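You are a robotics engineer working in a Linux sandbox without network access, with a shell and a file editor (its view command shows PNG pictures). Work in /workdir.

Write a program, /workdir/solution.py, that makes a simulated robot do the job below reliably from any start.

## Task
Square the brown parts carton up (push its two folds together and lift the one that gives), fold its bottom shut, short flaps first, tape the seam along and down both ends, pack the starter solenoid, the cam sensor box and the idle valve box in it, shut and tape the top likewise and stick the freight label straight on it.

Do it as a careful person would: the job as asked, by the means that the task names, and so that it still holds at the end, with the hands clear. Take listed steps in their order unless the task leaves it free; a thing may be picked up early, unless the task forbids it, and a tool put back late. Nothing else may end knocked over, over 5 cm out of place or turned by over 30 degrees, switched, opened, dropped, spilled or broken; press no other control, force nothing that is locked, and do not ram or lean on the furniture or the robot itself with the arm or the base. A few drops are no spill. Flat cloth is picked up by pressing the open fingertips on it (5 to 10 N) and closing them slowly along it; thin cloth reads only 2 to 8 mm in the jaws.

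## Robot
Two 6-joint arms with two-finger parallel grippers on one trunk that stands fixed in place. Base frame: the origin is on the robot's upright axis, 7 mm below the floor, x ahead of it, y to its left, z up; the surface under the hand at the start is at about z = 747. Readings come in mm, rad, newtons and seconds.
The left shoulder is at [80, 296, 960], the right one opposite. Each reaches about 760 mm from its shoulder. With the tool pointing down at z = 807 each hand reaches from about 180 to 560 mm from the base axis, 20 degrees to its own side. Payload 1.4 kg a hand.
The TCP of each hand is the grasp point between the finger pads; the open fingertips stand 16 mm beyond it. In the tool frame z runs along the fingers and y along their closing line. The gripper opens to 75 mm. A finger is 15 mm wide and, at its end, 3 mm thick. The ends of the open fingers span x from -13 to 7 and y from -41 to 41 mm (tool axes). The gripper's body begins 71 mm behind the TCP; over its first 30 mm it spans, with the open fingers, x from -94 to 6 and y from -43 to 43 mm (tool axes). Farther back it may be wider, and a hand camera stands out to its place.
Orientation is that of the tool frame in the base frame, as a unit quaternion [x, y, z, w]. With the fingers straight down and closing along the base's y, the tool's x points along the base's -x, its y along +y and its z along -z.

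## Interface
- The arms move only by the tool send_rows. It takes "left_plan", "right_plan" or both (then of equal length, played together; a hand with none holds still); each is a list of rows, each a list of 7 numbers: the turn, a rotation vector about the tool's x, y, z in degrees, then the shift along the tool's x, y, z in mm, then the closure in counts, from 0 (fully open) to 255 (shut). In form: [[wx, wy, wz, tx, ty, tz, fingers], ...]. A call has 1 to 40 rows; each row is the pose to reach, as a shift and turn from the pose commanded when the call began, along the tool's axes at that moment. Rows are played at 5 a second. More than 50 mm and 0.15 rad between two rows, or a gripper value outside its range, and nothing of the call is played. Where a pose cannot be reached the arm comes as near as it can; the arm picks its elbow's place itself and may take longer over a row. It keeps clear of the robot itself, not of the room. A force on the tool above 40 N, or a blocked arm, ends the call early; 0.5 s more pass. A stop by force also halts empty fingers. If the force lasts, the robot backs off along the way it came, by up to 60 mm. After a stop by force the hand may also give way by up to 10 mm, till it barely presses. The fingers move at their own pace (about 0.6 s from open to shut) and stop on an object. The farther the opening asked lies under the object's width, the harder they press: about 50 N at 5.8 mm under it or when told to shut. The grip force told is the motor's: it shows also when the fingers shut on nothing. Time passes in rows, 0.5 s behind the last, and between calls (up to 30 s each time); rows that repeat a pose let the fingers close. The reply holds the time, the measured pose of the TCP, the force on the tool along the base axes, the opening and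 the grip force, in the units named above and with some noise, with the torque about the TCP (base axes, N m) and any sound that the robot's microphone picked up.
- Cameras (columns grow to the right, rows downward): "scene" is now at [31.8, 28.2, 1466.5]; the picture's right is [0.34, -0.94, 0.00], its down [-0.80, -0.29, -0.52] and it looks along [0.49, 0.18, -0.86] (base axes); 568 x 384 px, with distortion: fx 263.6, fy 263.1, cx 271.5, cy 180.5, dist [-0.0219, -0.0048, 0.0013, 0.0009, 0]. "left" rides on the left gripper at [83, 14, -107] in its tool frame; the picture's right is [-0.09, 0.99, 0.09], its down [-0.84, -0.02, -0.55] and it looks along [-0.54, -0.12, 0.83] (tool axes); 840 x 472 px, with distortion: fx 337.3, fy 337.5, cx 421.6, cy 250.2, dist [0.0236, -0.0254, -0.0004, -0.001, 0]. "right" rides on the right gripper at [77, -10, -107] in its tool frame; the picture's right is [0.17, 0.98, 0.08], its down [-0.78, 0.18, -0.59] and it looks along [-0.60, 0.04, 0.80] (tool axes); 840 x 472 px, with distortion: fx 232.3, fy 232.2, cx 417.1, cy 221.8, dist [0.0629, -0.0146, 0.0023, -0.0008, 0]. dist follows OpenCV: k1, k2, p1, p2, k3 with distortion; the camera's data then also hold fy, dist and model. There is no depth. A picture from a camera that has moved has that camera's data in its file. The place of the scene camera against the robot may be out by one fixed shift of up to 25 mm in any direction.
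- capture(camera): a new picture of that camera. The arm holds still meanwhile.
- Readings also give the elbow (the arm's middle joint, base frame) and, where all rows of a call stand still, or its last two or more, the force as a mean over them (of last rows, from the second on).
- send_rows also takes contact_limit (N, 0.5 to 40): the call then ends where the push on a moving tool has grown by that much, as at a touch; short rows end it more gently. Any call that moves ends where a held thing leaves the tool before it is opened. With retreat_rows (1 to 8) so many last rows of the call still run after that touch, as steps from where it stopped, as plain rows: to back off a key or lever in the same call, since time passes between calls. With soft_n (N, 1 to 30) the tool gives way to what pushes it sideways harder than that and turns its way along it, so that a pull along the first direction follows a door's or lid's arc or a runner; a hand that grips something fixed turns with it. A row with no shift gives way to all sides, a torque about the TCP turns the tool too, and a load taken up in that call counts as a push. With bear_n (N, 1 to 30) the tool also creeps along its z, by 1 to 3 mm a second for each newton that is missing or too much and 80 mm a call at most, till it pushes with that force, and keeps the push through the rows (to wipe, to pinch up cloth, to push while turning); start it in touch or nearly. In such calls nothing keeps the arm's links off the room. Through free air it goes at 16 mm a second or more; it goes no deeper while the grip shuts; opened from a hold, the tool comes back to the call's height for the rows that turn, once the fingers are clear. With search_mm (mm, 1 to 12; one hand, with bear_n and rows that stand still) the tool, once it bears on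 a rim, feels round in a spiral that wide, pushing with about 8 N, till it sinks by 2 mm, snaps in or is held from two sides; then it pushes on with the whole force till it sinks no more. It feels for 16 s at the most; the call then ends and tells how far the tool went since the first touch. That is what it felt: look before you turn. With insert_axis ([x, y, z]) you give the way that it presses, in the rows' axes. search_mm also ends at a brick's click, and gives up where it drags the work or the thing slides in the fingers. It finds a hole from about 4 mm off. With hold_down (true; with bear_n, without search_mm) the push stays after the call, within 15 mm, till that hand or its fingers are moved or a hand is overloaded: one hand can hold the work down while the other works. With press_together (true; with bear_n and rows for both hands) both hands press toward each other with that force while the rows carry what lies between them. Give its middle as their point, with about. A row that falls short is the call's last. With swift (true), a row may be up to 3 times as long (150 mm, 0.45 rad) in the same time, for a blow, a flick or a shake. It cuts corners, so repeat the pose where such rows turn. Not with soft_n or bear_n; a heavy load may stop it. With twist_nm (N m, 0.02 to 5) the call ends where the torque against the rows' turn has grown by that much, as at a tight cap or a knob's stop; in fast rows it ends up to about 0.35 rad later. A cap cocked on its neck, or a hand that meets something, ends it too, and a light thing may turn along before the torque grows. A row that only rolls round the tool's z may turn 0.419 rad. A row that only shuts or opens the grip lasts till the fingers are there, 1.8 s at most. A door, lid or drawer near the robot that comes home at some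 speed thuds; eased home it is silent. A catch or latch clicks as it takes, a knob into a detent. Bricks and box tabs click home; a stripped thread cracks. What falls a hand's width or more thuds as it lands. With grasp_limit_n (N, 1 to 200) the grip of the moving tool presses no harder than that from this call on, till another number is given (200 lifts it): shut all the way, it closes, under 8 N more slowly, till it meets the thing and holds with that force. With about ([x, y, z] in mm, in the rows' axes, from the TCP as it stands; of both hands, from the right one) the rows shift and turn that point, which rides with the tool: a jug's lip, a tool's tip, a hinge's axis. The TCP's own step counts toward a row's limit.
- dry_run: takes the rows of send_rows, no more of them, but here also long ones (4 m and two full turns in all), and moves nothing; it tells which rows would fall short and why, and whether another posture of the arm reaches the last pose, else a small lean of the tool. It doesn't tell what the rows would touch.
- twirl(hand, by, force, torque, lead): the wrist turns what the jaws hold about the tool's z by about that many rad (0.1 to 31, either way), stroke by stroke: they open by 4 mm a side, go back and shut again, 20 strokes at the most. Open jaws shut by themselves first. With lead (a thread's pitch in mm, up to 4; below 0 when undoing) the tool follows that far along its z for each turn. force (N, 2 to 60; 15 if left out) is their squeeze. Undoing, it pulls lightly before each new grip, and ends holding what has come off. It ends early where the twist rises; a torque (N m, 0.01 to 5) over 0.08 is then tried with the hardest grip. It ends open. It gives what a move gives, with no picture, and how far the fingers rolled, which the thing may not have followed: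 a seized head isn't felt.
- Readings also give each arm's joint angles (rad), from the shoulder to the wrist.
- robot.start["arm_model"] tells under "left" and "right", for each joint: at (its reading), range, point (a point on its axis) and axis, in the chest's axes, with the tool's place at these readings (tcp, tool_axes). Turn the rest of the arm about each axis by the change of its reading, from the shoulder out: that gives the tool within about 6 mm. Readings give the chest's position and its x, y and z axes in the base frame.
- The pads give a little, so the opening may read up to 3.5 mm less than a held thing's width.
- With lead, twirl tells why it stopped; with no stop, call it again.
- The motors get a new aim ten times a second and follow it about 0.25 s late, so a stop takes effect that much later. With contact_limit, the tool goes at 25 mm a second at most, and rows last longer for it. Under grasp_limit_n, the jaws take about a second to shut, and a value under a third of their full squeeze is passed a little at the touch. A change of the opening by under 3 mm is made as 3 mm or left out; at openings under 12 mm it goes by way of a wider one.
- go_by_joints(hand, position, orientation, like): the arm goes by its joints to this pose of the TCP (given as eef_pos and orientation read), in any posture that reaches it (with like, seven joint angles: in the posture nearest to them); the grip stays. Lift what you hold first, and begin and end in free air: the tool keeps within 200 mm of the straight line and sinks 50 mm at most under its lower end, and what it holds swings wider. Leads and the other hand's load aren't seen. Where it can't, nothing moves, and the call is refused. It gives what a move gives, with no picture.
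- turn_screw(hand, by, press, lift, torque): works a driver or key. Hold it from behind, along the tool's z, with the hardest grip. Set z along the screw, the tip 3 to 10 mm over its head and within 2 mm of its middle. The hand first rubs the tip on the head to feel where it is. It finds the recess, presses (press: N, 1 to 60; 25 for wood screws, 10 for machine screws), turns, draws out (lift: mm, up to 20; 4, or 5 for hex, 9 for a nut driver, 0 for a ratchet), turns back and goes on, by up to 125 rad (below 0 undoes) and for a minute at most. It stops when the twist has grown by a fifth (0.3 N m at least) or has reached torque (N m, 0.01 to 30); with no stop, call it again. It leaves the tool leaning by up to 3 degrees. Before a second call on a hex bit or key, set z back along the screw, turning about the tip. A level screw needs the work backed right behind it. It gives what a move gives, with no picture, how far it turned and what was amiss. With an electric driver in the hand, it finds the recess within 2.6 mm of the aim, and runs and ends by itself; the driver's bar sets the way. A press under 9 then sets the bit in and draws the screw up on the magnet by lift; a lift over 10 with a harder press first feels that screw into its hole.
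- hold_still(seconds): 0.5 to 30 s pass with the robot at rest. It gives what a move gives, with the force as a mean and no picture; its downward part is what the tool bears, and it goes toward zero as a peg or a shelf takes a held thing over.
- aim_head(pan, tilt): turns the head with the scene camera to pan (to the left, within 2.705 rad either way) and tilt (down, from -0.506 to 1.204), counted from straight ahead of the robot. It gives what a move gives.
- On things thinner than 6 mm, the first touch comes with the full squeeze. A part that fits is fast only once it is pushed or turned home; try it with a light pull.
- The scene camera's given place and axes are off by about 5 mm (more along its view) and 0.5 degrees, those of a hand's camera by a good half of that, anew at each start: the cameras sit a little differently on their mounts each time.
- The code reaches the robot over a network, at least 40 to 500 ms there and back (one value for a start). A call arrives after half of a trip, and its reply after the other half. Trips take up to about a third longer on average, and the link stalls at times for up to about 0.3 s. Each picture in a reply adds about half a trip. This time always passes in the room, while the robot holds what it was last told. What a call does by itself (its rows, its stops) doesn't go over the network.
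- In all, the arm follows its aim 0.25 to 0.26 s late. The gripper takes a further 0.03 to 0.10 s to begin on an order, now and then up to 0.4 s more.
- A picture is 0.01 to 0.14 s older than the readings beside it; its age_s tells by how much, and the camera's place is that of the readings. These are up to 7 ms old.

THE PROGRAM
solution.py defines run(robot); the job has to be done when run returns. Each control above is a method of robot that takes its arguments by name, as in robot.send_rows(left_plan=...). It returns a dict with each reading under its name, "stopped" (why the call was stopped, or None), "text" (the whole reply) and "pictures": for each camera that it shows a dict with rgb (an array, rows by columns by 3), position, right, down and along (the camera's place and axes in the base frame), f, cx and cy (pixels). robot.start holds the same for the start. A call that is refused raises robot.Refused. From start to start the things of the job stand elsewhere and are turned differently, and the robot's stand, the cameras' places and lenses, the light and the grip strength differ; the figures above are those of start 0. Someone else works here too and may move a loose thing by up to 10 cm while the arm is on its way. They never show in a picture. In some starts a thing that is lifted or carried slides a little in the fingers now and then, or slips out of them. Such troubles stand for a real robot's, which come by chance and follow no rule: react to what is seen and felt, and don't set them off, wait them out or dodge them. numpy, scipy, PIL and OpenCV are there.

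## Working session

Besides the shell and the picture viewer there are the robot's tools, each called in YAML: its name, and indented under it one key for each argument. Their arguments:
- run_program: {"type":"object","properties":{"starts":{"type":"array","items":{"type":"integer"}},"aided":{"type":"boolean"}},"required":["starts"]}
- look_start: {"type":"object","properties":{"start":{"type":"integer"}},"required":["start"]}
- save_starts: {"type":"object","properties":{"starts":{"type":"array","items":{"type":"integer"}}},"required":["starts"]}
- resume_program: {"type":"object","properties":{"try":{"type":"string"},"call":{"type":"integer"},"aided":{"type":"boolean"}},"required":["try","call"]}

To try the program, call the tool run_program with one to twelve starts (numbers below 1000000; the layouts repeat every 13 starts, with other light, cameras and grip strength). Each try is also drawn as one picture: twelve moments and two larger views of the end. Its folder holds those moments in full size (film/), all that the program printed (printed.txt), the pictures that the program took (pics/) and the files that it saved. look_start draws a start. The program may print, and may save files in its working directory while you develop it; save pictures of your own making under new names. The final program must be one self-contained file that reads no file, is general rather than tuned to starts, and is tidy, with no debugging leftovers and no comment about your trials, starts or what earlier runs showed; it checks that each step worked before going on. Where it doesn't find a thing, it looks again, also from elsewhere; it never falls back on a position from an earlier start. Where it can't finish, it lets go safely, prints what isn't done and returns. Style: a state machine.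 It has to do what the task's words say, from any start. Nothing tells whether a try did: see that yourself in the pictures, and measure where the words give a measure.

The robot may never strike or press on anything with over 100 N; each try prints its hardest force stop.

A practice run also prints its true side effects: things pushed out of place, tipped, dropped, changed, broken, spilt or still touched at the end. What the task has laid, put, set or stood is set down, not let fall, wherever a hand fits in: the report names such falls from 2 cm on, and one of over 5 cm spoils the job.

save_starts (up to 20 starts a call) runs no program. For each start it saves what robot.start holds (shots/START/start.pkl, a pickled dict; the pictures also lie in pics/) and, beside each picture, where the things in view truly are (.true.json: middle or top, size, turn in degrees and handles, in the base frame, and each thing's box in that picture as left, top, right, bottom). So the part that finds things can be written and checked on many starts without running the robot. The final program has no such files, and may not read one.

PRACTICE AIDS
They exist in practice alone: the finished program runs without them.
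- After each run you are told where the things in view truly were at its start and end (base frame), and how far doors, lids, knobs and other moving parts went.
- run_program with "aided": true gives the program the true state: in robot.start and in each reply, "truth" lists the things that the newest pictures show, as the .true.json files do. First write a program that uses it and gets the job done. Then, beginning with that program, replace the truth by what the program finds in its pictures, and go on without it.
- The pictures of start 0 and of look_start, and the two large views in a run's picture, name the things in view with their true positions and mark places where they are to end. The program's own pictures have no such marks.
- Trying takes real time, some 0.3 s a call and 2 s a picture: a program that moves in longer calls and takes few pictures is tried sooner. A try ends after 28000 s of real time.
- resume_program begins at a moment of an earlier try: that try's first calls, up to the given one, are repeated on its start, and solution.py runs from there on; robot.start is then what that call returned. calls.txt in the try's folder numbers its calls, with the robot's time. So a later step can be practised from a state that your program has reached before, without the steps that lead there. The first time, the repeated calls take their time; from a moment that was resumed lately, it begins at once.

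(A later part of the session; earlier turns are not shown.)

```bash
cd /workdir; ls; wc -l src/*.py; cat mk; cat dev/wrap.py
```

```text
b
crop
dev
last
mk
pics
runs
shots
show2
solution.py
src
start0
    99 src/calib.py
   325 src/find.py
   335 src/fold.py
   296 src/job.py
    68 src/label.py
   145 src/lib0.py
   110 src/model.py
   133 src/pack.py
   150 src/plan.py
   216 src/rig.py
   183 src/see.py
   283 src/tape.py
    81 src/top.py
    73 src/turn.py
    53 src/vis0.py
  2550 total
#!/usr/bin/env python3
"""mk [final] [ck.pkl] [X=val ...] [extra.py]"""
import sys,base64
M='lib0 vis0 rig calib model plan see find fold tape turn pack top label job'.split()
s='\n\n'.join(open(f'/workdir/src/{m}.py').read().strip('\n')+'\n' for m in M)
if 'final' not in sys.argv:
    s+='\n\n'+open('/workdir/dev/wrap.py').read()
    for a in sys.argv[1:]:
        if a.endswith('.pkl'): s+='CK=%r\n'%base64.b64encode(open(a,'rb').read()).decode()
        elif a.endswith('.py'): s+=open(a).read()
        else: k,v=a.split('='); s+=f'{k}={v if v.isdigit() else repr(v)}\n'
open('/workdir/solution.py','w').write(s); compile(s,'solution.py','exec')
import pickle, base64, io, sys, time, traceback, zlib
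np.set_printoptions(precision=1,suppress=True,linewidth=170)
def log(*a,f='log.txt'):
    with open(f,'a') as o: print(*a,file=o)
    if f=='log.txt': log(*a,f='moves.txt')
def I(a): return '['+' '.join(str(int(round(x))) for x in a)+']'
class Spy:
    def __init__(s,robot,n=0):
        s.r=robot; s.n=n; s.start=robot.start; s.Refused=robot.Refused; s.truth={}; s.fresh=set(); s.eat(robot.start)
    def eat(s,r):
        s.fresh=set()
        for t in r.get('truth') or []:
            k=t['name'].replace('brown parts carton ','').replace('brown parts ',''); s.truth[k]=t; s.fresh.add(k)
    def __getattr__(s,name):
        def f(**k):
            r=getattr(s.r,name)(**k); s.n+=1; s.eat(r)

            ex=[l for l in r['text'].split('\n') if not l.startswith(('left_','right_','chest','head pan','clock','taken','stops so far','stopped in','heard: rip','heard: snap')) and 'joints allow' not in l]
            if ex: log('NOTE',s.n,ex)
            return r
        return f
def angles(sp):
    ab=lambda k:''.join(w[0] for w in k.split()[:2])
    c=sp.truth.get('carton') if 'carton' in sp.fresh else None
    w=[(180-sp.truth[k]['now'] if k[0]=='b' else sp.truth[k]['now']) for k in sorted(sp.fresh) if k.endswith('wall')]
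    return (f"W={w[-1]:.0f} " if w else '')+' '.join(f"{ab(k)}={sp.truth[k]['now']:.0f}" for k in sorted(sp.fresh,key=lambda k:k.split()[::-1]) if k.endswith('flap') and abs(sp.truth[k]['now'])>1.5)+(f" |{I(c['centre'])} y{c['yaw']:.0f} t{c['tilt']}" if c else '')
Job.bottom_brightness=-np.inf; Thing.seen_close=False; Arm.adrift=False
class Pk(pickle.Pickler):
    def persistent_id(s,o):
        if isinstance(o,Spy): return 'SPY'
        if isinstance(o,type) and issubclass(o,Exception): return 'Failed'
        if isinstance(o,type) and globals().get(o.__name__) is o: return o.__name__
        if isinstance(o,np.ndarray) and o.size>100000: return 'NONE'
class Uk(pickle.Unpickler):
    def persistent_load(s,k): return globals().get(k)
def dumps(o):
    b=io.BytesIO(); Pk(b).dump(o); return zlib.compress(b.getvalue())
def loads(b): return Uk(io.BytesIO(zlib.decompress(b))).load()
def checkpoint(job,tag='ck'): open(f'{tag}_{SPY.n:03d}.pkl','wb').write(dumps(dict(job=job,n=SPY.n,truth=SPY.truth)))
def around(owner,name):
    def deco(w):
        f=globals()[name] if owner is None else getattr(owner,name)
        g=lambda *a,**k:w(f,*a,**k)
        if owner is None: globals()[name]=g
        else: setattr(owner,name,g)
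    return deco
def caller(n=2):
    return '<'.join([f.name for f in traceback.extract_stack()[::-1] if f.name not in ('<lambda>','_','caller','play','move','swing','grip','go','look','survey','work')][:n])
def P3(P): return I([*P[:2,3],heading(P[:3,0])])
@around(Rig,'play')
def _(f,rig,paths,*a,**k):
    try: return f(rig,paths,*a,**k)
    finally: log(' ',SPY.n,caller(),*[f"{h[0]}{I(rig.tool(h)[:3,3])} d{I((rig.tool(h)-rig.aim(h))[:3,3])} r{I(np.degrees(rotvec(rig.tool(h)[:3,:3]@rig.aim(h)[:3,:3].T)))} F{I(rig.reading[h+'_ft_force'])} o{rig.opening(h):.1f}" for h in paths],*rig.heard,f='moves.txt')
@around(Rig,'look')
def _(f,rig,camera='scene'):
    v=f(rig,camera); rig.last_view=(camera,v.T); checkpoint(JOB,'v'); return v
SHARES=[]
@around(None,'fit_outline')
def _(f,*a,**k):
    r=f(*a,**k); SHARES.append(r[1]); return r
@around(Job,'look')
def _(f,job,*others):
    c=job.carton; K=c.K; del SHARES[:]; r='X'
    try: r=f(job,*others); return r
    finally:
        log(SPY.n,' seen',r,P3(c.K),'d',I([*(c.K-K)[:2,3],wrap(heading(c.K[:3,0])-heading(K[:3,0]))]),round(c.square),I(c.bottom if c.K[2,2]>-.5 else c.top),I(100*np.array(SHARES[-1-len(others):])),'|',angles(SPY)); checkpoint(job)
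@around(Job,'step')
def _(f,job):
    log('==',SPY.n,job.state,job.tries,round(job.rig.reading['clock']),'s cpu',round(time.process_time())); checkpoint(job); return f(job)
def tinfo(t):
    x=SPY.truth.get({'gun':'red tape gun','feeder':'freight label'}.get(t.name,t.name)); return f"T{I([*x['centre'],x['yaw'],x['tilt']])}" if x else ''
@around(Thing,'locate')
def _(f,t,*a):
    r=f(t,*a); log(SPY.n,' locate',t.name,r and P3(t.P),round(t.scale,2),round(float(t.plainness),2),tinfo(t)); return r
@around(Thing,'confirm')
def _(f,t,*a):
    P=t.P; del SHARES[:]
    try: return f(t,*a)
    finally: log(SPY.n,' confirm',t.name,P3(P),P3(t.P),round(t.scale,2),round(max(SHARES,default=0),2),tinfo(t))
@around(None,'grasp_seen')
def _(f,rig,t,G):
    r=f(rig,t,G); log(SPY.n,' grasp',r[:3,3]-G[:3,3],np.degrees(rotvec(r[:3,:3]@G[:3,:3].T)),SHARES[-1:] and round(SHARES[-1],2)); return r
@around(None,'roomiest')
def _(f,*a):
    r=f(*a)
    if 'standing' not in caller(3): log(SPY.n,' place',caller(1),P3(r[0]) if r[0].ndim==2 else I(r[0]),round(r[1]))
    return r
@around(Stroke,'go')
def _(f,s,*keys):
    r=f(s,*keys); log('    roller',I(keys[-1]),I(s.roller()),f='moves.txt'); return r
def _trace(name):
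    @around(None,name)
    def _(f,*a,**k):
        log(SPY.n,name,*[P3(x) if isinstance(x,np.ndarray) and x.shape==(4,4) else x for x in a[2:4] if isinstance(x,int) or isinstance(x,np.ndarray) and x.shape==(4,4)]); return f(*a,**k)
for _n in 'steady press_shut drag square_up carry bend tuck push_down move_gun tape roll_over restage put_in tow latch lay_label rub_label seek_all_over'.split(): _trace(_n)
@around(Failed,'__init__')
def _(f,e,*a): f(e,*a); log('!!',SPY.n,a[0][:110],'@',caller(4))
def run(robot):
    global SPY,JOB
    if 'CK' in globals():
        d=loads(base64.b64decode(CK)); SPY=Spy(robot,d['n']); SPY.truth={**d['truth'],**SPY.truth}; JOB=d['job']; JOB.rig.robot=SPY; JOB.troubles=(Failed,robot.Refused); JOB.tries=0
    else: SPY=Spy(robot); JOB=Job(SPY)
    try:
        if 'main' in globals(): return main(JOB)
        if 'CK' in globals() and JOB.carton is not None: JOB.look()
        if 'UNTIL' in globals():
            JOB.TRIES=globals().get('TRIES',2)
            while JOB.state not in (UNTIL,'done') and JOB.step(): pass
        else: JOB.run()
    except Exception as e: log('CRASH',' < '.join(f'{f.name}:{f.line[:70]}' for f in traceback.extract_tb(e.__traceback__)[:0:-1] if f.name not in ('_','<lambda>')),repr(e))
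    log('END',SPY.n,JOB.state,round(JOB.rig.reading['clock']),'s cpu',round(time.process_time())); checkpoint(JOB)
@around(None,'route')
def _(f,rig,hand,goal,skip,width):
    try: return f(rig,hand,goal,skip,width)
    except Failed:
        q=np.array([rig.joints(hand),goal]); names=[*rig.room,'arm']
        log('   route',*q,{n:I(g) for n in names for g in [clearance(rig,hand,q,[m for m in names if m!=n],width)] if g.min()<25}); checkpoint(JOB,'route'); raise
```

```bash
cd /workdir; cat src/tape.py
```

```text
END, OVER = LENGTH / 2 + 2 + ROLLER_RADIUS, ROLLER_RADIUS
WALL_PUSH, SEAM_PUSH = 5.0, 8.5
HANDLE_BERTH = vec(-141, -16, 0, 45)
# Places that a stroke passes: the roller along and over the seam, and the handle's lean.
FIRST_HALF = ((-165, -48, 12), (-END, -48, 12), (-END, 30, 20), (-108, OVER, 35), (-45, OVER, 35))
SECOND_HALF = ((85, OVER, 45), (END, 26, 54), (END, -10, 54), (END, -60, 54), (160, -50, 50), (175, 60, 45))


def gun_grasp(along, tilt, face):
    """The tool's pose in the gun's axes; with face 1 the hand's camera is on the roller's side."""
    return pose([along, -16, 0], rot(Y, -tilt) @ frame(-UP, -face * Y))


TAPING_GRASP = gun_grasp(-28, 8, 1)


def gun_grasp_for(rig, gun, places):
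    """The best grasp that takes the gun from the bench at all these places, and the room that it leaves."""
    choices = [(along, tilt, face) for along in (-32, -45, -58, -71) for tilt in range(-30, 46, 15) for face in (-1, 1)]
    G = np.array([gun_grasp(*choice) for choice in choices])
    ways = np.stack([pose(lift * UP) @ P @ G for P in places for lift in (0, 60)], 1)
    own = box_gap(moved(G, hand_balls(45)), gun.boxes(np.eye(4))[1:])
    spare = np.minimum(leeway(rig, "right", ways, ("gun", "arm", "bench"), 50), np.minimum(2.5 * own, 22))
    best = np.argmax(spare + [0.05 * along - 0.05 * abs(tilt) for along, tilt, _ in choices])
    return G[best], spare[best]


def taping_grasp_room(rig, P):
    ways = np.array([[P @ TAPING_GRASP, pose(70 * UP) @ P @ TAPING_GRASP]])
    return leeway(rig, "right", ways, ("gun", "arm", "bench"), 55)[0]


def gun_stand(rig, gun):
    """A pose near the gun's own in which it lies ready to be gripped for taping."""
    def at(x, y, yaw):
        return pose([x, y, gun.P[2, 3]], rot(UP, yaw))

    def rooms(place):
        yield taping_grasp_room(rig, at(*place))
        yield on_bench(rig, *place[:2]) - 30
        yield min(footing(rig, gun.boxes(blend(gun.P, at(*place), s)), ("gun",)) for s in (0.4, 0.7, 1))
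        yield gun_grasp_for(rig, gun, [gun.P, blend(gun.P, at(*place), 0.5), at(*place)])[1]

    places = places_round(vec(430, -570, 32), range(-120, 91, 30), range(-30, 121, 30), range(-16, 33, 8))
    return at(*roomiest(places, rooms, 14)[0])


def lift_gun(rig, gun, G):
    travel(rig, "right", pose(60 * UP) @ gun.P @ G, closure(55), rest=3)
    gun.confirm(rig, "right")
    rig.move(speed=80, rest=2, right=[pose(40 * UP) @ gun.P @ G, gun.P @ G])
    rig.grip(right=SHUT)
    if not 16 < rig.opening("right") < 28:
        raise Failed("the fingers missed the tape gun's handle")
    gun.hold(rig, "right", G)


def grasp_seen(rig, gun, G):
    """How the gun really sits in the hand, by the hub of its roll in the hand's camera."""
    view = rig.look("right")
    held = rig.tool("right") @ inv(G)
    shades = against_bench(view, rig.table, *held[:2, 3], 300)
    likely = np.where(hidden_by_arms(rig, view, False), np.nan, gun.paint(shades)).astype(np.float32)

    def slid(x):
        return pose(G[:3, 3] + x[:3], rot(Y, x[3])) @ pose(-G[:3, 3])

    x, share = fit_outline([(view, likely)], lambda x: gun.shape(held @ slid(x), 1.0)[:1], np.zeros(4), (8, 2, 2, 2.5),
                           (30, 16, 8, 4, 2.5))
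    return inv(slid(x)) @ G if share > 0.5 else G


def lay_gun(rig, gun, P, G):
    rig.move(speed=80, rest=2, right=P @ G)
    rig.arms["right"].take()
    gun.lay(rig, P)
    rig.grip(right=closure(55))
    rig.move(right=pose(60 * UP) @ P @ G)


def move_gun(rig, gun, goal):
    """Moves the gun on the bench as far toward the goal as one grip allows."""
    for share in (1, 0.6, 0.35):
        G, room = gun_grasp_for(rig, gun, [blend(gun.P, goal, s * share) for s in (0, 0.5, 1)])
        if room > 4:
            break
    else:
        raise Failed("the tape gun is out of reach")
    goal = blend(gun.P, goal, share)
    lift_gun(rig, gun, G)
    rig.move(right=[pose(15 * UP) @ P @ G for P in (gun.P, goal)])
    lay_gun(rig, gun, goal, G)


def seam(carton):
    """Axes on the middle of the upper face, x along the seam toward the left."""
    along = carton.K[:3, 0] * np.sign(carton.K[1, 0])
    return pose(carton.K[:3, 3] + (HEIGHT / 2 + 2) * UP, rot(UP, heading(along)))


def gun_at(S, along, up, lean):
    """The gun's pose with its roller at a place in the seam's axes S and its handle leaning."""
    R = rot(Y, lean) @ np.column_stack([-UP, -X, Y])
    return S @ pose(vec(along, 0, up) - R @ ROLLER, R)


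def taping_arm(rig, S, G, places):
    """The balls of the right arm and the gun at these places of a stroke, and its joints' least margin."""
    q, margin = rig.arms["right"].joints(np.array([gun_at(S, *place) @ G for place in places]))
    gun = moved(inv(G), np.vstack([Gun.balls(), HANDLE_BERTH]))
    return arm_balls(rig.arms["right"], q, np.vstack([hand_balls(22), gun])), margin.min()


def flap_hold(S, along, up, tilt=52.0):
    """The left hand astride the seam, its fingers' sloped edges on both long flaps."""
    return S @ tip_at(vec(along, 0, up), rot(Y, tilt) @ frame(-UP, -Y), TIP)


def steadying(rig, S, G):
    """Where the left fingertips best hold the carton down while the last end is taped, and the room that leaves."""
    left, taping = rig.arms["left"], taping_arm(rig, S, G, SECOND_HALF)[0]
    R = attitudes(-UP, 76, 15, 30)
    tools = np.concatenate([tip_at(apply(S, [a, b, 0]), R, TIP) for a in (-60, -25, 10) for b in (-64, -50)])
    (down, margin), (above, margin_above) = left.joints(tools), left.joints(pose(35 * UP) @ tools)
    margin = np.minimum(margin, margin_above + 0.05)
    spare = np.minimum(100 * margin, 4 * (moved(tools, behind_tips()) @ vec(0, 0, 1, -1) - S[2, 3]).min(1) + 12)
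    good = spare > 0
    for q, right in ((down, taping.reshape(-1, 4)), (above, taping[[0, -1]].reshape(-1, 4))):
        spare[good] = np.minimum(spare[good], ball_gap(arm_balls(left, q[good], hand_balls(0)), right))
    off_middle = np.linalg.norm((tools @ np.r_[TIP, 1])[:, :3] - S[:3, 3], axis=1)
    best = np.argmax(np.minimum(spare, 30) - 0.1 * off_middle)
    return tools[best], spare[best]


def stroke_rooms(rig, S, G):
    """The rooms that the arms have while they tape the seam S with the gun gripped at G."""
    taping, margin = taping_arm(rig, S, G, FIRST_HALF + SECOND_HALF)
    yield 100 * margin
    yield box_gap(taping, [box for name, boxes in rig.room.items() if name not in ("carton", "gun") for box in boxes]).min()
    holds = np.array([flap_hold(S, *place) for place in ((45, 3, 34), (45, 0), (100, 3), (155, 70), (45, 85))])
    yield leeway(rig, "left", holds[None], ("carton", "gun", "arm"), 50)[0]
    holding = arm_balls(rig.arms["left"], rig.arms["left"].joints(holds)[0], hand_balls(50))
    yield ball_gap(holding[[0, 0, 1, 1, 2]], taping[:5]).min() - 12
    yield steadying(rig, S, G)[1] - 5


def taping_rooms(rig, carton, end):
    yield footing(rig, carton.boxes())
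    yield from stroke_rooms(rig, seam(carton), TAPING_GRASP)
    for side in LONG_SIDES:
        if carton.flaps(end)[side] < 15:
            yield bend_plan(rig, carton, end, side)[0] + 3


class Stroke:
    """One strip of tape: up the far end, along the seam S and down the near end, the gun gripped at G."""

    def __init__(self, rig, gun, S):
        self.rig, self.gun, self.S, self.G = rig, gun, S, TAPING_GRASP
        self.hold = None

    def check_grasp(self):
        self.G = grasp_seen(self.rig, self.gun, self.G)
        self.gun.hold(self.rig, "right", self.G)

    def roller(self):
        return apply(inv(self.S) @ self.rig.tool("right") @ inv(self.G), ROLLER)

    def key(self, along, up, lean, ahead=0.0, down=0.0, yaw=0.0):
        A = gun_at(self.S @ pose(along * X, rot(UP, yaw)), 0, up, lean)
        return pushing(A @ self.G, ahead * self.S[:3, 0] - down * UP, apply(A, ROLLER))

    def press(self, T, down, ahead=0.0):
        return pushing(T, ahead * self.S[:3, 0] - down * UP, apply(T, TIP))

    def go(self, *keys):
        """Moves the roller while the left hand, if it holds the carton, pushes back. True if tape was heard to run."""
        ways = {"right": [self.key(*key) for key in keys]}
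        if self.hold is not None:
            ways["left"] = [self.press(self.hold, 17, -0.9 * (*key, 0)[3]) for key in keys]
        self.rig.move(speed=70, rest=2, **ways)
        return "rip" in self.rig.heard

    def settle(self, along, up, lean):
        """Brings the roller to a place in free air against the joints' friction; gives the place to ask for."""
        asked = vec(along, 0, up)
        for _ in range(3):
            miss = (vec(along, 0, up) - self.roller()) * [1, 0, 1]
            if np.abs(miss).max() < 2.5:
                break
            asked += np.clip(miss, -8, 8)
            self.go((asked[0], asked[2], lean))
        return asked[0], asked[2]

    def shut_flaps(self):
        rig = self.rig
        reach_for_carton(rig, "right", self.key(*FIRST_HALF[0])[0], SHUT)
        travel(rig, "left", flap_hold(self.S, 45, 85), OPEN, rest=0)
        for up, width, force in ((45, 75, 2), (25, 64, 8), (0, 50, 15)):
            self.hold = flap_hold(self.S, 45, up)
            rig.move(speed=70, grips={"left": closure(width)}, left=self.press(self.hold, force))

    def up_the_far_end(self):
        self.hold = flap_hold(self.S, 45, 3, 34)
        self.check_grasp()
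        self.go(FIRST_HALF[0])
        if not (self.go(FIRST_HALF[1], (*FIRST_HALF[1], WALL_PUSH))
                or any(self.go((-END, -45, 12, WALL_PUSH + 1, 0, yaw)) for yaw in (3.5, -3.5, 7, -7))):
            self.go(*FIRST_HALF[1::-1])
            raise Failed("the tape does not stick to the far end")
        self.go((-END, -25, 12, WALL_PUSH))
        for up in (0, 8):
            if self.go((-END, up, 12, WALL_PUSH)):
                break
        wall = self.roller()[0] - 2
        self.S = self.S @ pose((wall + END) * X)
        self.go((-END - 5, up, 12))
        self.hold = flap_hold(self.S, 45, 0)
        self.go((-END - 5, 32, 22), (-109, 30, 35))

    def along_the_seam(self):
        rig = self.rig
        for edge in (-108, -104, -100):
            along, _ = self.settle(edge, 26, 35)
            if self.go((along, OVER + 4, 35), (along, OVER, 35, 0, 5.5)) and self.roller()[2] > 5:
                break
            self.go((-END - 8, 0, 30), (-END - 5, 32, 30), (edge + 4, 30, 35))
        else:
            raise Failed("the roller finds no hold on the seam")
        self.go((along + 6, OVER, 35, 0.5, SEAM_PUSH), (-75, OVER, 35, 1, SEAM_PUSH))
        self.hold = None
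        rig.move(speed=80, right=self.key(-45, OVER, 35, 1, SEAM_PUSH),
                 left=[self.press(flap_hold(self.S, *place), force) for *place, force in ((100, 3, 10), (130, 12, 0), (155, 70, 0))])
        park(rig, "left")
        self.go((85, OVER, 45, 1, SEAM_PUSH))

    def down_the_near_end(self):
        rig = self.rig
        T, _ = steadying(rig, self.S, self.G)
        travel(rig, "left", pose(35 * UP) @ T, SHUT)
        rig.move(speed=100, left=[T, self.press(T, 15)])
        self.hold = T
        asked = 85
        for edge in (106, 110):
            asked += edge - self.roller()[0]
            if self.go((asked, OVER, 50, 1, 6.5)) and self.roller()[0] > 102:
                break
        self.go((108, OVER + 4, 50), (110, 28, 52), (END + 9, 26, 54), (END + 7, -6, 54))
        for edge in (-7, -12, -17):
            _, up = self.settle(END + 6, edge, 54)
            if self.go((END, up, 54), (END, up, 54, -WALL_PUSH)) and self.roller()[2] < 0:
                break
            self.go((END + 8, up, 54))
        self.go((END, -58, 54, -WALL_PUSH))
        self.go((END, -58, 54), *SECOND_HALF[-2:])
        cut, self.hold = "snap" in rig.heard, None
        rig.move(left=[T, pose(35 * UP) @ T])
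        park(rig, "left")
        if not cut:
            raise Failed("the tape was not heard to part at the near end")


def seam_gapes(rig, carton):
    """Whether the carton's dark inside shows between the long flaps."""
    view, shades, _ = survey(rig)
    brightness = pick(shades, view.project(apply(seam(carton), patch(0, 0, 0, 110, 70, 5)))[None])[..., 2]
    return np.percentile(brightness, 75) - np.percentile(brightness, 5) > 1.3


def tape(rig, carton, gun, end):
    """Takes the gun, shuts the long flaps, lays one strip and puts the gun down again."""
    stroke = Stroke(rig, gun, seam(carton))
    lift_gun(rig, gun, stroke.G)
    rig.move(rest=3, right=pose(70 * UP) @ gun.P @ stroke.G)
    stroke.check_grasp()
    stroke.shut_flaps()
    stroke.up_the_far_end()
    carton.square, carton.flaps(end)[:] = 90.0, 90
    carton.become(rig, carton)
    stroke.along_the_seam()
    stroke.down_the_near_end()
    travel(rig, "right", pose(50 * UP) @ gun.P @ stroke.G)
    lay_gun(rig, gun, gun.P, stroke.G)
```

```bash
cd /workdir; cat src/lib0.py src/rig.py src/model.py
```

```text
import math
from contextlib import suppress

import numpy as np
import cv2
from scipy.optimize import minimize
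from scipy.spatial import cKDTree
from scipy.spatial.transform import Rotation as Rot

X, Y, UP = np.eye(3)
HANDS = ("left", "right")
SIDE = {"left": 1.0, "right": -1.0}
JOINT_LO = np.array([-2.58309, -1.53589, 0.03491, -1.53589, 0.03491, -2.05949])
JOINT_HI = np.array([3.01942, 2.05949, 3.05433, 1.53589, 3.10669, 2.05949])
SHOULDER_Z, UPPER, FORE, FORE_BEND = 960.0, 264.0, math.hypot(245, 60), math.atan2(60, 245)
WRIST, TOOL_Z, TOOL_X = 74.0, 166.3, 44.0


def vec(*a):
    return np.array(a, float)


def unit(v):
    v = np.asarray(v, float)
    return v / np.linalg.norm(v)


def sind(deg):
    return np.sin(np.radians(deg))


def cosd(deg):
    return np.cos(np.radians(deg))


def heading(v):
    return math.degrees(math.atan2(v[1], v[0]))


def wrap(deg, period=360.0):
    return (deg + period / 2) % period - period / 2


def pose(p, R=np.eye(3)):
    p = np.asarray(p, float)
    T = np.zeros(np.broadcast_shapes(p.shape[:-1], R.shape[:-2]) + (4, 4))
    T[..., :3, :3], T[..., :3, 3], T[..., 3, 3] = R, p, 1
    return T


def frame(z, y):
    z = unit(z)
    y = np.asarray(y, float)
    y = unit(y - z * (y @ z))
    return np.column_stack([np.cross(y, z), y, z])


def rot(axis, deg):
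    x, y, z = unit(axis)
    W = np.array([[0, -z, y], [z, 0, -x], [-y, x, 0]])
    deg = np.asarray(deg, float)[..., None, None]
    return np.eye(3) + sind(deg) * W + (1 - cosd(deg)) * (W @ W)


def turn(axis, deg):
    return pose(np.zeros(3), rot(axis, deg))


def inv(T):
    return pose(-T[:3, :3].T @ T[:3, 3], T[:3, :3].T)


def apply(T, p):
    return np.asarray(p, float) @ T[:3, :3].T + T[:3, 3]


def rotvec(R):
    return Rot.from_matrix(R).as_rotvec()


def blend(A, B, s):
    part = Rot.from_rotvec(s * rotvec(A[:3, :3].T @ B[:3, :3])).as_matrix()
    return pose(A[:3, 3] + s * (B[:3, 3] - A[:3, 3]), A[:3, :3] @ part)


def links(hand, q):
    """Shoulder, elbow, the two wrist points, the wrist's axis and the tool's pose, for one posture or many."""
    s, q = SIDE[hand], np.moveaxis(np.degrees(q), -1, 0)
    R = rot(UP, -s * q[0])
    shoulder = vec(60, 300 * s, SHOULDER_Z) + R @ vec(20, 0, 0)
    elbow = shoulder + R @ rot(Y, q[1]) @ vec(0, 0, UPPER)
    pitch = elbow + R @ rot(Y, q[1] + q[2] - 90) @ vec(245, 0, 60)
    R = R @ rot(Y, q[1] + q[2] + q[3] - 180)
    wrist, axis = pitch + R @ vec(0, 0, -WRIST), R @ X
    R = R @ rot(X, s * (q[4] - 90)) @ rot(UP, s * q[5]) * vec(-1, 1, -1)
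    return shoulder, elbow, pitch, wrist, axis, pose(wrist + R @ vec(TOOL_X, 0, TOOL_Z), R)


def fk(hand, q):
    return links(hand, q)[-1]


def ik(hand, T, offsets=0.0):
    """Joint readings for one tool pose or many, and how far (rad) they stay inside their ranges."""
    s, R = SIDE[hand], T[..., :3, :3]
    w = T[..., :3, 3] - R @ vec(TOOL_X, 0, TOOL_Z) - vec(60, 300 * s, SHOULDER_Z)
    azimuth = np.arctan2(w[..., 1], w[..., 0])
    R = rot(UP, -np.degrees(azimuth)) @ R
    pitch = np.arctan2(-R[..., 0, 2], -R[..., 2, 2])
    side = np.arcsin(np.clip(R[..., 1, 2], -1, 1))
    R = rot(X, -np.degrees(side)) @ rot(Y, -np.degrees(pitch)) @ R
    roll = np.arctan2(-R[..., 0, 1], R[..., 1, 1])
    r = np.hypot(w[..., 0], w[..., 1]) - 20 + WRIST * np.sin(pitch)
    h = w[..., 2] + WRIST * np.cos(pitch)
    d = np.hypot(r, h)
    bend = np.arccos(np.clip((d * d - UPPER ** 2 - FORE ** 2) / (2 * UPPER * FORE), -1, 1))
    q2 = np.arctan2(r, h) - np.arctan2(FORE * np.sin(bend), UPPER + FORE * np.cos(bend))
    q3 = bend + FORE_BEND
    q = np.stack([-s * azimuth, q2, q3, pitch + np.pi - q2 - q3, np.pi / 2 + s * side, s * roll], -1) - offsets
    return q, np.minimum(np.minimum(q - JOINT_LO, JOINT_HI - q).min(-1), (UPPER + FORE - 4 - d) / 100)


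def pose_of(reading, hand):
    return pose(reading[hand + "_eef_pos"], Rot.from_quat(reading[hand + "_orientation"]).as_matrix())


def joint_axes(hand, q):
    """A point on each joint's axis, the axes, and the tool's pose."""
    s = SIDE[hand]
    shoulder, elbow, pitch, wrist, swing, T = links(hand, q)
    across = vec(math.sin(s * q[0]), math.cos(q[0]), 0)
    points = np.array([vec(60, 300 * s, SHOULDER_Z), shoulder, elbow, pitch, wrist, wrist])
    return points, np.array([-s * UP, across, across, across, s * swing, -s * T[:3, 2]]), T


def torques(hand, q, force, at=None, moment=(0, 0, 0)):
    """Joint torques (N m) that put a force (N) on the point `at`, the TCP if none is given."""
    points, axes, T = joint_axes(hand, q)
    arm = (T[:3, 3] if at is None else at) - points
    return np.sum(axes * (np.cross(arm / 1000, force) + moment), 1)


def small_pose(x):
    """A pose from a shift (mm) and a rotation vector (degrees)."""
    return pose(x[:3], cv2.Rodrigues(np.radians(x[3:6]))[0])
class Failed(Exception):
    """A step of the job cannot be finished."""


class Slipped(Failed):
    """What the fingers held has left them."""


OPEN, SHUT = 0, 255
STIFFNESS = vec(80, 80, 80, 10, 10, 10)
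PARK = {"left": vec(-0.45, 0.2, 1.5, 1.35, 1.57, 0.0), "right": vec(-1.15, 0.2, 1.5, 1.35, 1.57, -0.6)}


def closure(width):
    return 255 * (1 - min(max(width, 0.0), 75.0) / 75.0)


def apart(A, B):
    """How far two poses lie apart in mm, a turn counting as its arc at a third of a metre."""
    return max(np.linalg.norm(A[:3, 3] - B[:3, 3]), 330 * np.linalg.norm(rotvec(A[:3, :3].T @ B[:3, :3])))


def tip_at(point, R, tip=(0, 0, 16)):
    """The tool pose that puts a point of the tool, by default the fingertips, at `point`."""
    return pose(point - R @ np.asarray(tip, float), R)


def pushing(T, force, at=None):
    arm = np.zeros(3) if at is None else (at - T[:3, 3]) / 1000
    return T, np.r_[force, np.cross(arm, force)]


class Arm:
    """One arm: its calibration (joint offsets, base and camera mount) and its last command."""

    def __init__(self, hand, start):
        self.hand = hand
        self.error = np.zeros(18)
        self.command = pose_of(start, hand)
        self.mount = inv(self.command) @ View(start["pictures"][hand]).T
        self.grip, self.adrift = OPEN, False
        self.load = np.zeros(6)
        self.lead = np.zeros(6)
        self.take()

    def take(self, balls=np.zeros((0, 4)), weight=0.0, middle=np.zeros(3), seat=None):
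        """Notes what the hand holds: balls round it, its weight and its centre of mass, all in the tool's axes,
        and a pose of the tool at which it can be set down."""
        self.held, self.weight, self.middle, self.seat = balls, weight, middle, seat

    def lead_for(self, q, load=np.zeros(6)):
        """How far the soft joints' command has to lead for the hand to bear what it holds and to exert `load`."""
        torque = (torques(self.hand, q, load[:3], moment=load[3:])
                  + torques(self.hand, q, self.weight * UP, apply(fk(self.hand, q), self.middle)))
        return np.clip(q + torque / STIFFNESS, JOINT_LO, JOINT_HI) - q

    def base(self, error):
        foot = pose([60, 300 * SIDE[self.hand], SHOULDER_Z - 40])
        return foot @ small_pose(error[6:12]) @ inv(foot)

    def tool(self, q, error=None):
        error = self.error if error is None else error
        return self.base(error) @ fk(self.hand, q + np.radians(error[:6]))

    def camera(self, q, error=None):
        error = self.error if error is None else error
        return self.tool(q, error) @ self.mount @ small_pose(error[12:])

    def joints(self, T):
        return ik(self.hand, inv(self.base(self.error)) @ T, np.radians(self.error[:6]))

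    def aim(self):
        return self.tool(ik(self.hand, self.command)[0] - self.lead)


class Rig:
    """Moves both arms in calibrated coordinates, takes calibrated pictures and keeps what is known of the room."""

    def __init__(self, robot):
        self.robot = robot
        self.reading = robot.start
        self.arms = {h: Arm(h, robot.start) for h in HANDS}
        self.scene_error = np.zeros(6)
        self.table = 742.0
        self.outline = self.card_seen = None
        self.room, self.things, self.heard = {}, {}, []

    def joints(self, hand):
        return ik(hand, pose_of(self.reading, hand))[0]

    def tool(self, hand):
        return self.arms[hand].tool(self.joints(hand))

    def aim(self, hand):
        return self.arms[hand].aim()

    def opening(self, hand):
        return self.reading[hand + "_opening"]

    def margin(self, hand, T):
        return self.arms[hand].joints(T)[1]

    def raw_view(self, camera):
        return View(self.robot.capture(camera=camera)["pictures"][camera])

    def scene_pose(self, T, error):
        return pose(T[:3, 3] + error[:3], small_pose(error)[:3, :3] @ T[:3, :3])

    def look(self, camera="scene"):
        view = self.raw_view(camera)
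        if camera == "scene":
            view.T = self.scene_pose(view.T, self.scene_error)
        else:
            arm = self.arms[camera]
            view.T = arm.camera(ik(camera, view.T @ inv(arm.mount))[0])
        return view

    def in_short_rows(self, paths):
        rows = [{h: ik(h, self.arms[h].command)[0] for h in paths}]
        for goal in zip(*paths.values()):
            last, goal = rows[-1], dict(zip(paths, goal))
            length = max(apart(fk(h, last[h]), fk(h, goal[h])) for h in paths)
            count = 1 if length < 47 else math.ceil(length / 35)
            rows += [{h: last[h] + (goal[h] - last[h]) * k / count for h in paths} for k in range(1, count + 1)]
        return {h: [row[h] for row in rows[1:]] for h in paths}

    def play(self, paths, grips=None, **options):
        """Plays lists of joint readings, one a row."""
        for hand, grip in (grips or {}).items():
            self.arms[hand].grip = grip
        paths, self.heard = self.in_short_rows(paths), []
        count = len(next(iter(paths.values())))
        size = math.ceil(count / math.ceil(count / 40))
        for first in range(0, count, size):
            plans = {}
            for hand, path in paths.items():
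                arm = self.arms[hand]
                steps = [inv(arm.command) @ fk(hand, q) for q in path[first:first + size]]
                plans[hand + "_plan"] = [
                    [*np.degrees(rotvec(D[:3, :3])).tolist(), *D[:3, 3].tolist(), float(arm.grip)] for D in steps]
            self.reading = self.robot.send_rows(**plans, **options)
            self.heard += [sound for line in self.reading["text"].splitlines() if line.startswith("heard:")
                           for sound in line[6:].replace(",", " ").split()]
            self.check_arrival({hand: path[first:first + size][-1] for hand, path in paths.items()})

    def check_arrival(self, goals):
        stopped, short = self.reading["stopped"], False
        for hand, arm in self.arms.items():
            missed = False
            if hand in goals:
                arm.command = fk(hand, goals[hand])
                if f"{hand} hand out of reach" in self.reading["text"]:
                    arm.adrift, missed = True, apart(self.tool(hand), arm.aim()) > 15
            if stopped or missed:
                arm.command, arm.adrift, short = pose_of(self.reading, hand), True, True
                arm.load, arm.lead = np.zeros(6), arm.lead_for(self.joints(hand))
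        if stopped:
            raise (Slipped if "left the tool" in stopped else Failed)(f"a move ended early, {stopped.split(';')[0]}")
        if short:
            raise Failed("a move fell short")

    def move(self, speed=150.0, rest=1, grips=None, options=None, **ways):
        """Straight lines through each hand's tool poses, in step. A pose may come with the push to exert there."""
        ways = {h: [k if isinstance(k, tuple) else (k, np.zeros(6)) for k in (w if isinstance(w, list) else [w])]
                for h, w in ways.items()}
        last = {h: (self.aim(h), self.arms[h].load) for h in ways}
        paths, leads = {h: [] for h in ways}, {}
        for k in range(max(map(len, ways.values()))):
            goal = {h: w[min(k, len(w) - 1)] for h, w in ways.items()}
            length = max(apart(last[h][0], goal[h][0]) + 6 * np.linalg.norm((goal[h][1] - last[h][1])[:3])
                         + 30 * np.linalg.norm((goal[h][1] - last[h][1])[3:]) for h in ways)
            count = max(1, math.ceil(length / (speed / 5)))
            for h in ways:
                for s in np.arange(1, count + 1) / count:
                    T, load = blend(last[h][0], goal[h][0], s), (1 - s) * last[h][1] + s * goal[h][1]
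                    q, margin = self.arms[h].joints(T)
                    if margin < -0.03:
                        raise Failed(f"a pose is out of the {h} hand's reach")
                    leads[h] = self.arms[h].lead_for(q, load)
                    paths[h].append(q + leads[h])
            last = goal
        for h in ways:
            self.arms[h].load, self.arms[h].lead = last[h][1], leads[h]
        self.play({h: p + p[-1:] * rest for h, p in paths.items()}, grips, **(options or {}))

    def swing(self, rest=1, grips=None, step=44.0, **goals):
        """Joint-space moves through the joint readings or tool poses given for each hand."""
        paths = {}
        for hand, way in goals.items():
            arm = self.arms[hand]
            last, paths[hand] = ik(hand, arm.command)[0], []
            for goal in [way] if isinstance(way, np.ndarray) else way:
                if goal.ndim == 2:
                    goal, margin = arm.joints(goal)
                    if margin < -0.03:
                        raise Failed(f"a pose is out of the {hand} hand's reach")
                arm.load, arm.lead = np.zeros(6), arm.lead_for(goal)
                goal = goal + arm.lead
                probe = [fk(hand, q) for q in np.linspace(last, goal, 13)]
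                rate = max(apart(a, b) for a, b in zip(probe, probe[1:]))
                paths[hand] += list(np.linspace(last, goal, max(1, math.ceil(12 * rate / step)) + 1)[1:])
                last = goal
        count = max(map(len, paths.values())) + rest
        self.play({h: p + p[-1:] * (count - len(p)) for h, p in paths.items()}, grips)

    def anchor(self, hand):
        """Rows count from the last command, which a stop leaves unknown; this commands a known pose again."""
        arm = self.arms[hand]
        with suppress(self.robot.Refused):
            self.reading = self.robot.go_by_joints(hand=hand, position=arm.command[:3, 3].tolist(),
                                                   orientation=Rot.from_matrix(arm.command[:3, :3]).as_quat().tolist())
            arm.adrift = False

    def grip(self, rows=4, options=None, **grips):
        paths = {h: [ik(h, self.arms[h].command)[0]] * rows for h in grips}
        self.play(paths, grips, **(options or {}))
FINGER_BALLS = np.array([[-1, 1, 12, 4], [2, 2, 2, 5], [-10, 2, 2, 5], [-20, 3, -8, 5], [0, 4, -14, 7], [-16, 5, -20, 7],
                         [-32, 5, -22, 6], [-2, 8, -35, 9], [-25, 8, -37, 10], [-48, 8, -39, 9], [-5, 12, -54, 12],
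                         [-35, 12, -55, 12], [-62, 12, -56, 12], [-88, 12, -59, 10]], float)
BODY_BALLS = np.array([[x, y, -76, 17] for x in (-10, -44, -78) for y in (-35, 0, 35)]
                      + [[-44, 0, z, 30] for z in (-105, -140, -175)]
                      + [[x, 0, -126, 9] for x in (0, 20, 40, 60)] + [[86, 0, -122, 24]], float)
LENGTH, WIDTH, HEIGHT, FLAP, CARD = 230.0, 160.0, 101.0, 80.0, 3.5


def hand_balls(width):
    """Balls (x, y, z, radius in the tool's axes) that fill out a hand opened to `width`."""
    finger = FINGER_BALLS + [0, width / 2, 0, 0]
    return np.vstack([finger, finger * [1, -1, 1, 1], BODY_BALLS])


def moved(T, balls):
    centres = balls[:, :3] @ np.swapaxes(T[..., :3, :3], -1, -2) + T[..., None, :3, 3]
    return np.concatenate([centres, np.broadcast_to(balls[:, 3:], centres.shape[:-1] + (1,))], -1)


def arm_balls(arm, q, tool_balls):
    """Balls round an arm and its hand, in the base frame, for one posture or many."""
    shoulder, elbow, pitch, wrist, axis, T = links(arm.hand, q + np.radians(arm.error[:6]))
    centres = [elbow + s * (pitch - elbow) for s in np.linspace(0, 1, 6)]
    over = np.cross(pitch - elbow, np.cross(pitch - wrist, axis)) / WRIST
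    centres += [elbow + s * (pitch - elbow) + 0.24 * (1 - s) * over for s in (0.27, 0.48)]
    centres += [(shoulder + elbow) / 2, wrist + 62 * axis]
    base = arm.base(arm.error)
    centres = apply(base, np.stack(centres, -2))
    radii = np.broadcast_to(vec(60, 65, 58, 50, 42, 42, 57, 44, 48, 40)[:, None], centres.shape[:-1] + (1,))
    return np.concatenate([np.concatenate([centres, radii], -1), moved(base @ T, tool_balls)], -2)


def box_gap(balls, boxes):
    """The least distance between each set of balls and a list of boxes (pose, size)."""
    gap = np.full(balls.shape[:-2], 1e3)
    for T, size in boxes:
        d = np.abs(apply(inv(T), balls[..., :3])) - np.asarray(size) / 2
        d = np.sqrt((np.maximum(d, 0) ** 2).sum(-1)) + np.minimum(d.max(-1), 0)
        gap = np.minimum(gap, (d - balls[..., 3]).min(-1))
    return gap


def ball_gap(balls, others):
    a, b = balls[..., :3], others[..., :3]
    squares = (a * a).sum(-1)[..., None] + (b * b).sum(-1)[..., None, :] - 2 * a @ np.swapaxes(b, -1, -2)
    return (np.sqrt(np.maximum(squares, 0)) - balls[..., 3:] - others[..., None, :, 3]).min((-1, -2))


def wall(K, side, square=90.0):
    """A wall's middle, x pointing out of it. Sides 0 to 3: right end, back, left end, front."""
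    across = WIDTH / 2 * vec(cosd(square), sind(square), 0)
    place = (LENGTH / 2 * X, across + 2 * Y, -LENGTH / 2 * X, -across - 2 * Y)[side]
    return K @ pose(place, rot(UP, 90 * side + (0 if side % 2 else square - 90)))


def hinge(K, side, end=1, square=90.0):
    """A flap's hinge: x points out of the wall, z along the unfolded flap."""
    return wall(K, side, square) @ turn(X, 90 - 90 * end) @ pose([0, 0, HEIGHT / 2 - (0 if side % 2 else CARD)])


def carton_boxes(K, upper=(0, 0, 0, 0), lower=(0, 0, 0, 0), square=90.0):
    """The walls and flaps of the carton about its middle K (x along the seam), the flaps folded by those angles."""
    boxes = [(wall(K, side, square), (CARD, (WIDTH, LENGTH)[side % 2], HEIGHT)) for side in range(4)]
    return boxes + [(hinge(K, side, end, square) @ turn(Y, -angles[side]) @ pose([0, 0, FLAP / 2]),
                     (CARD, (WIDTH, LENGTH)[side % 2] - 6, FLAP))
                    for end, angles in ((1, upper), (-1, lower)) for side in range(4) if angles[side] is not None]


def lying(table, x, y, yaw, square):
    """The middle of a carton that lies on its front wall, whose middle is at x, y, the bottom toward the robot."""
    return (pose([x, y, table + CARD / 2], rot(UP, yaw) @ rot(X, 90))
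            @ pose([WIDTH / 2 * cosd(square), WIDTH / 2 * sind(square) + 2, 0]))


class Carton:
    """The carton's middle K, the angle between its walls, and how far its bottom and top flaps are folded."""

    def __init__(self, K, square=90.0, bottom=(0, 0, 0, 0), top=(0, 0, 0, 0)):
        self.K, self.square, self.bottom, self.top = K, square, np.array(bottom, float), np.array(top, float)

    def boxes(self, K=None):
        return carton_boxes(self.K if K is None else K, self.bottom, self.top, self.square)

    def shifted(self, x, y, yaw):
        return pose(self.K[:3, 3] + [x, y, 0], rot(UP, yaw) @ self.K[:3, :3])

    def placed(self, x, y, yaw):
        """Its pose at x, y, turned the short way till its seam runs along yaw."""
        return self.shifted(x - self.K[0, 3], y - self.K[1, 3], wrap(yaw - heading(self.K[:3, 0]), 180))

    def at(self, K):
        return Carton(K, self.square, self.bottom, self.top)

    def become(self, rig, other):
        vars(self).update(vars(other))
        rig.room["carton"] = self.boxes()

    def flaps(self, end):
        return self.bottom if end > 0 else self.top

    def folded(self, end, side, angle):
        other = self.at(self.K)
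        other.flaps(end)[side] = angle
        return other


def outline_balls(boxes, radius=4.0):
    points = np.concatenate(box_edges(boxes))[::4, 0]
    return np.column_stack([points, np.full(len(points), radius)])
```

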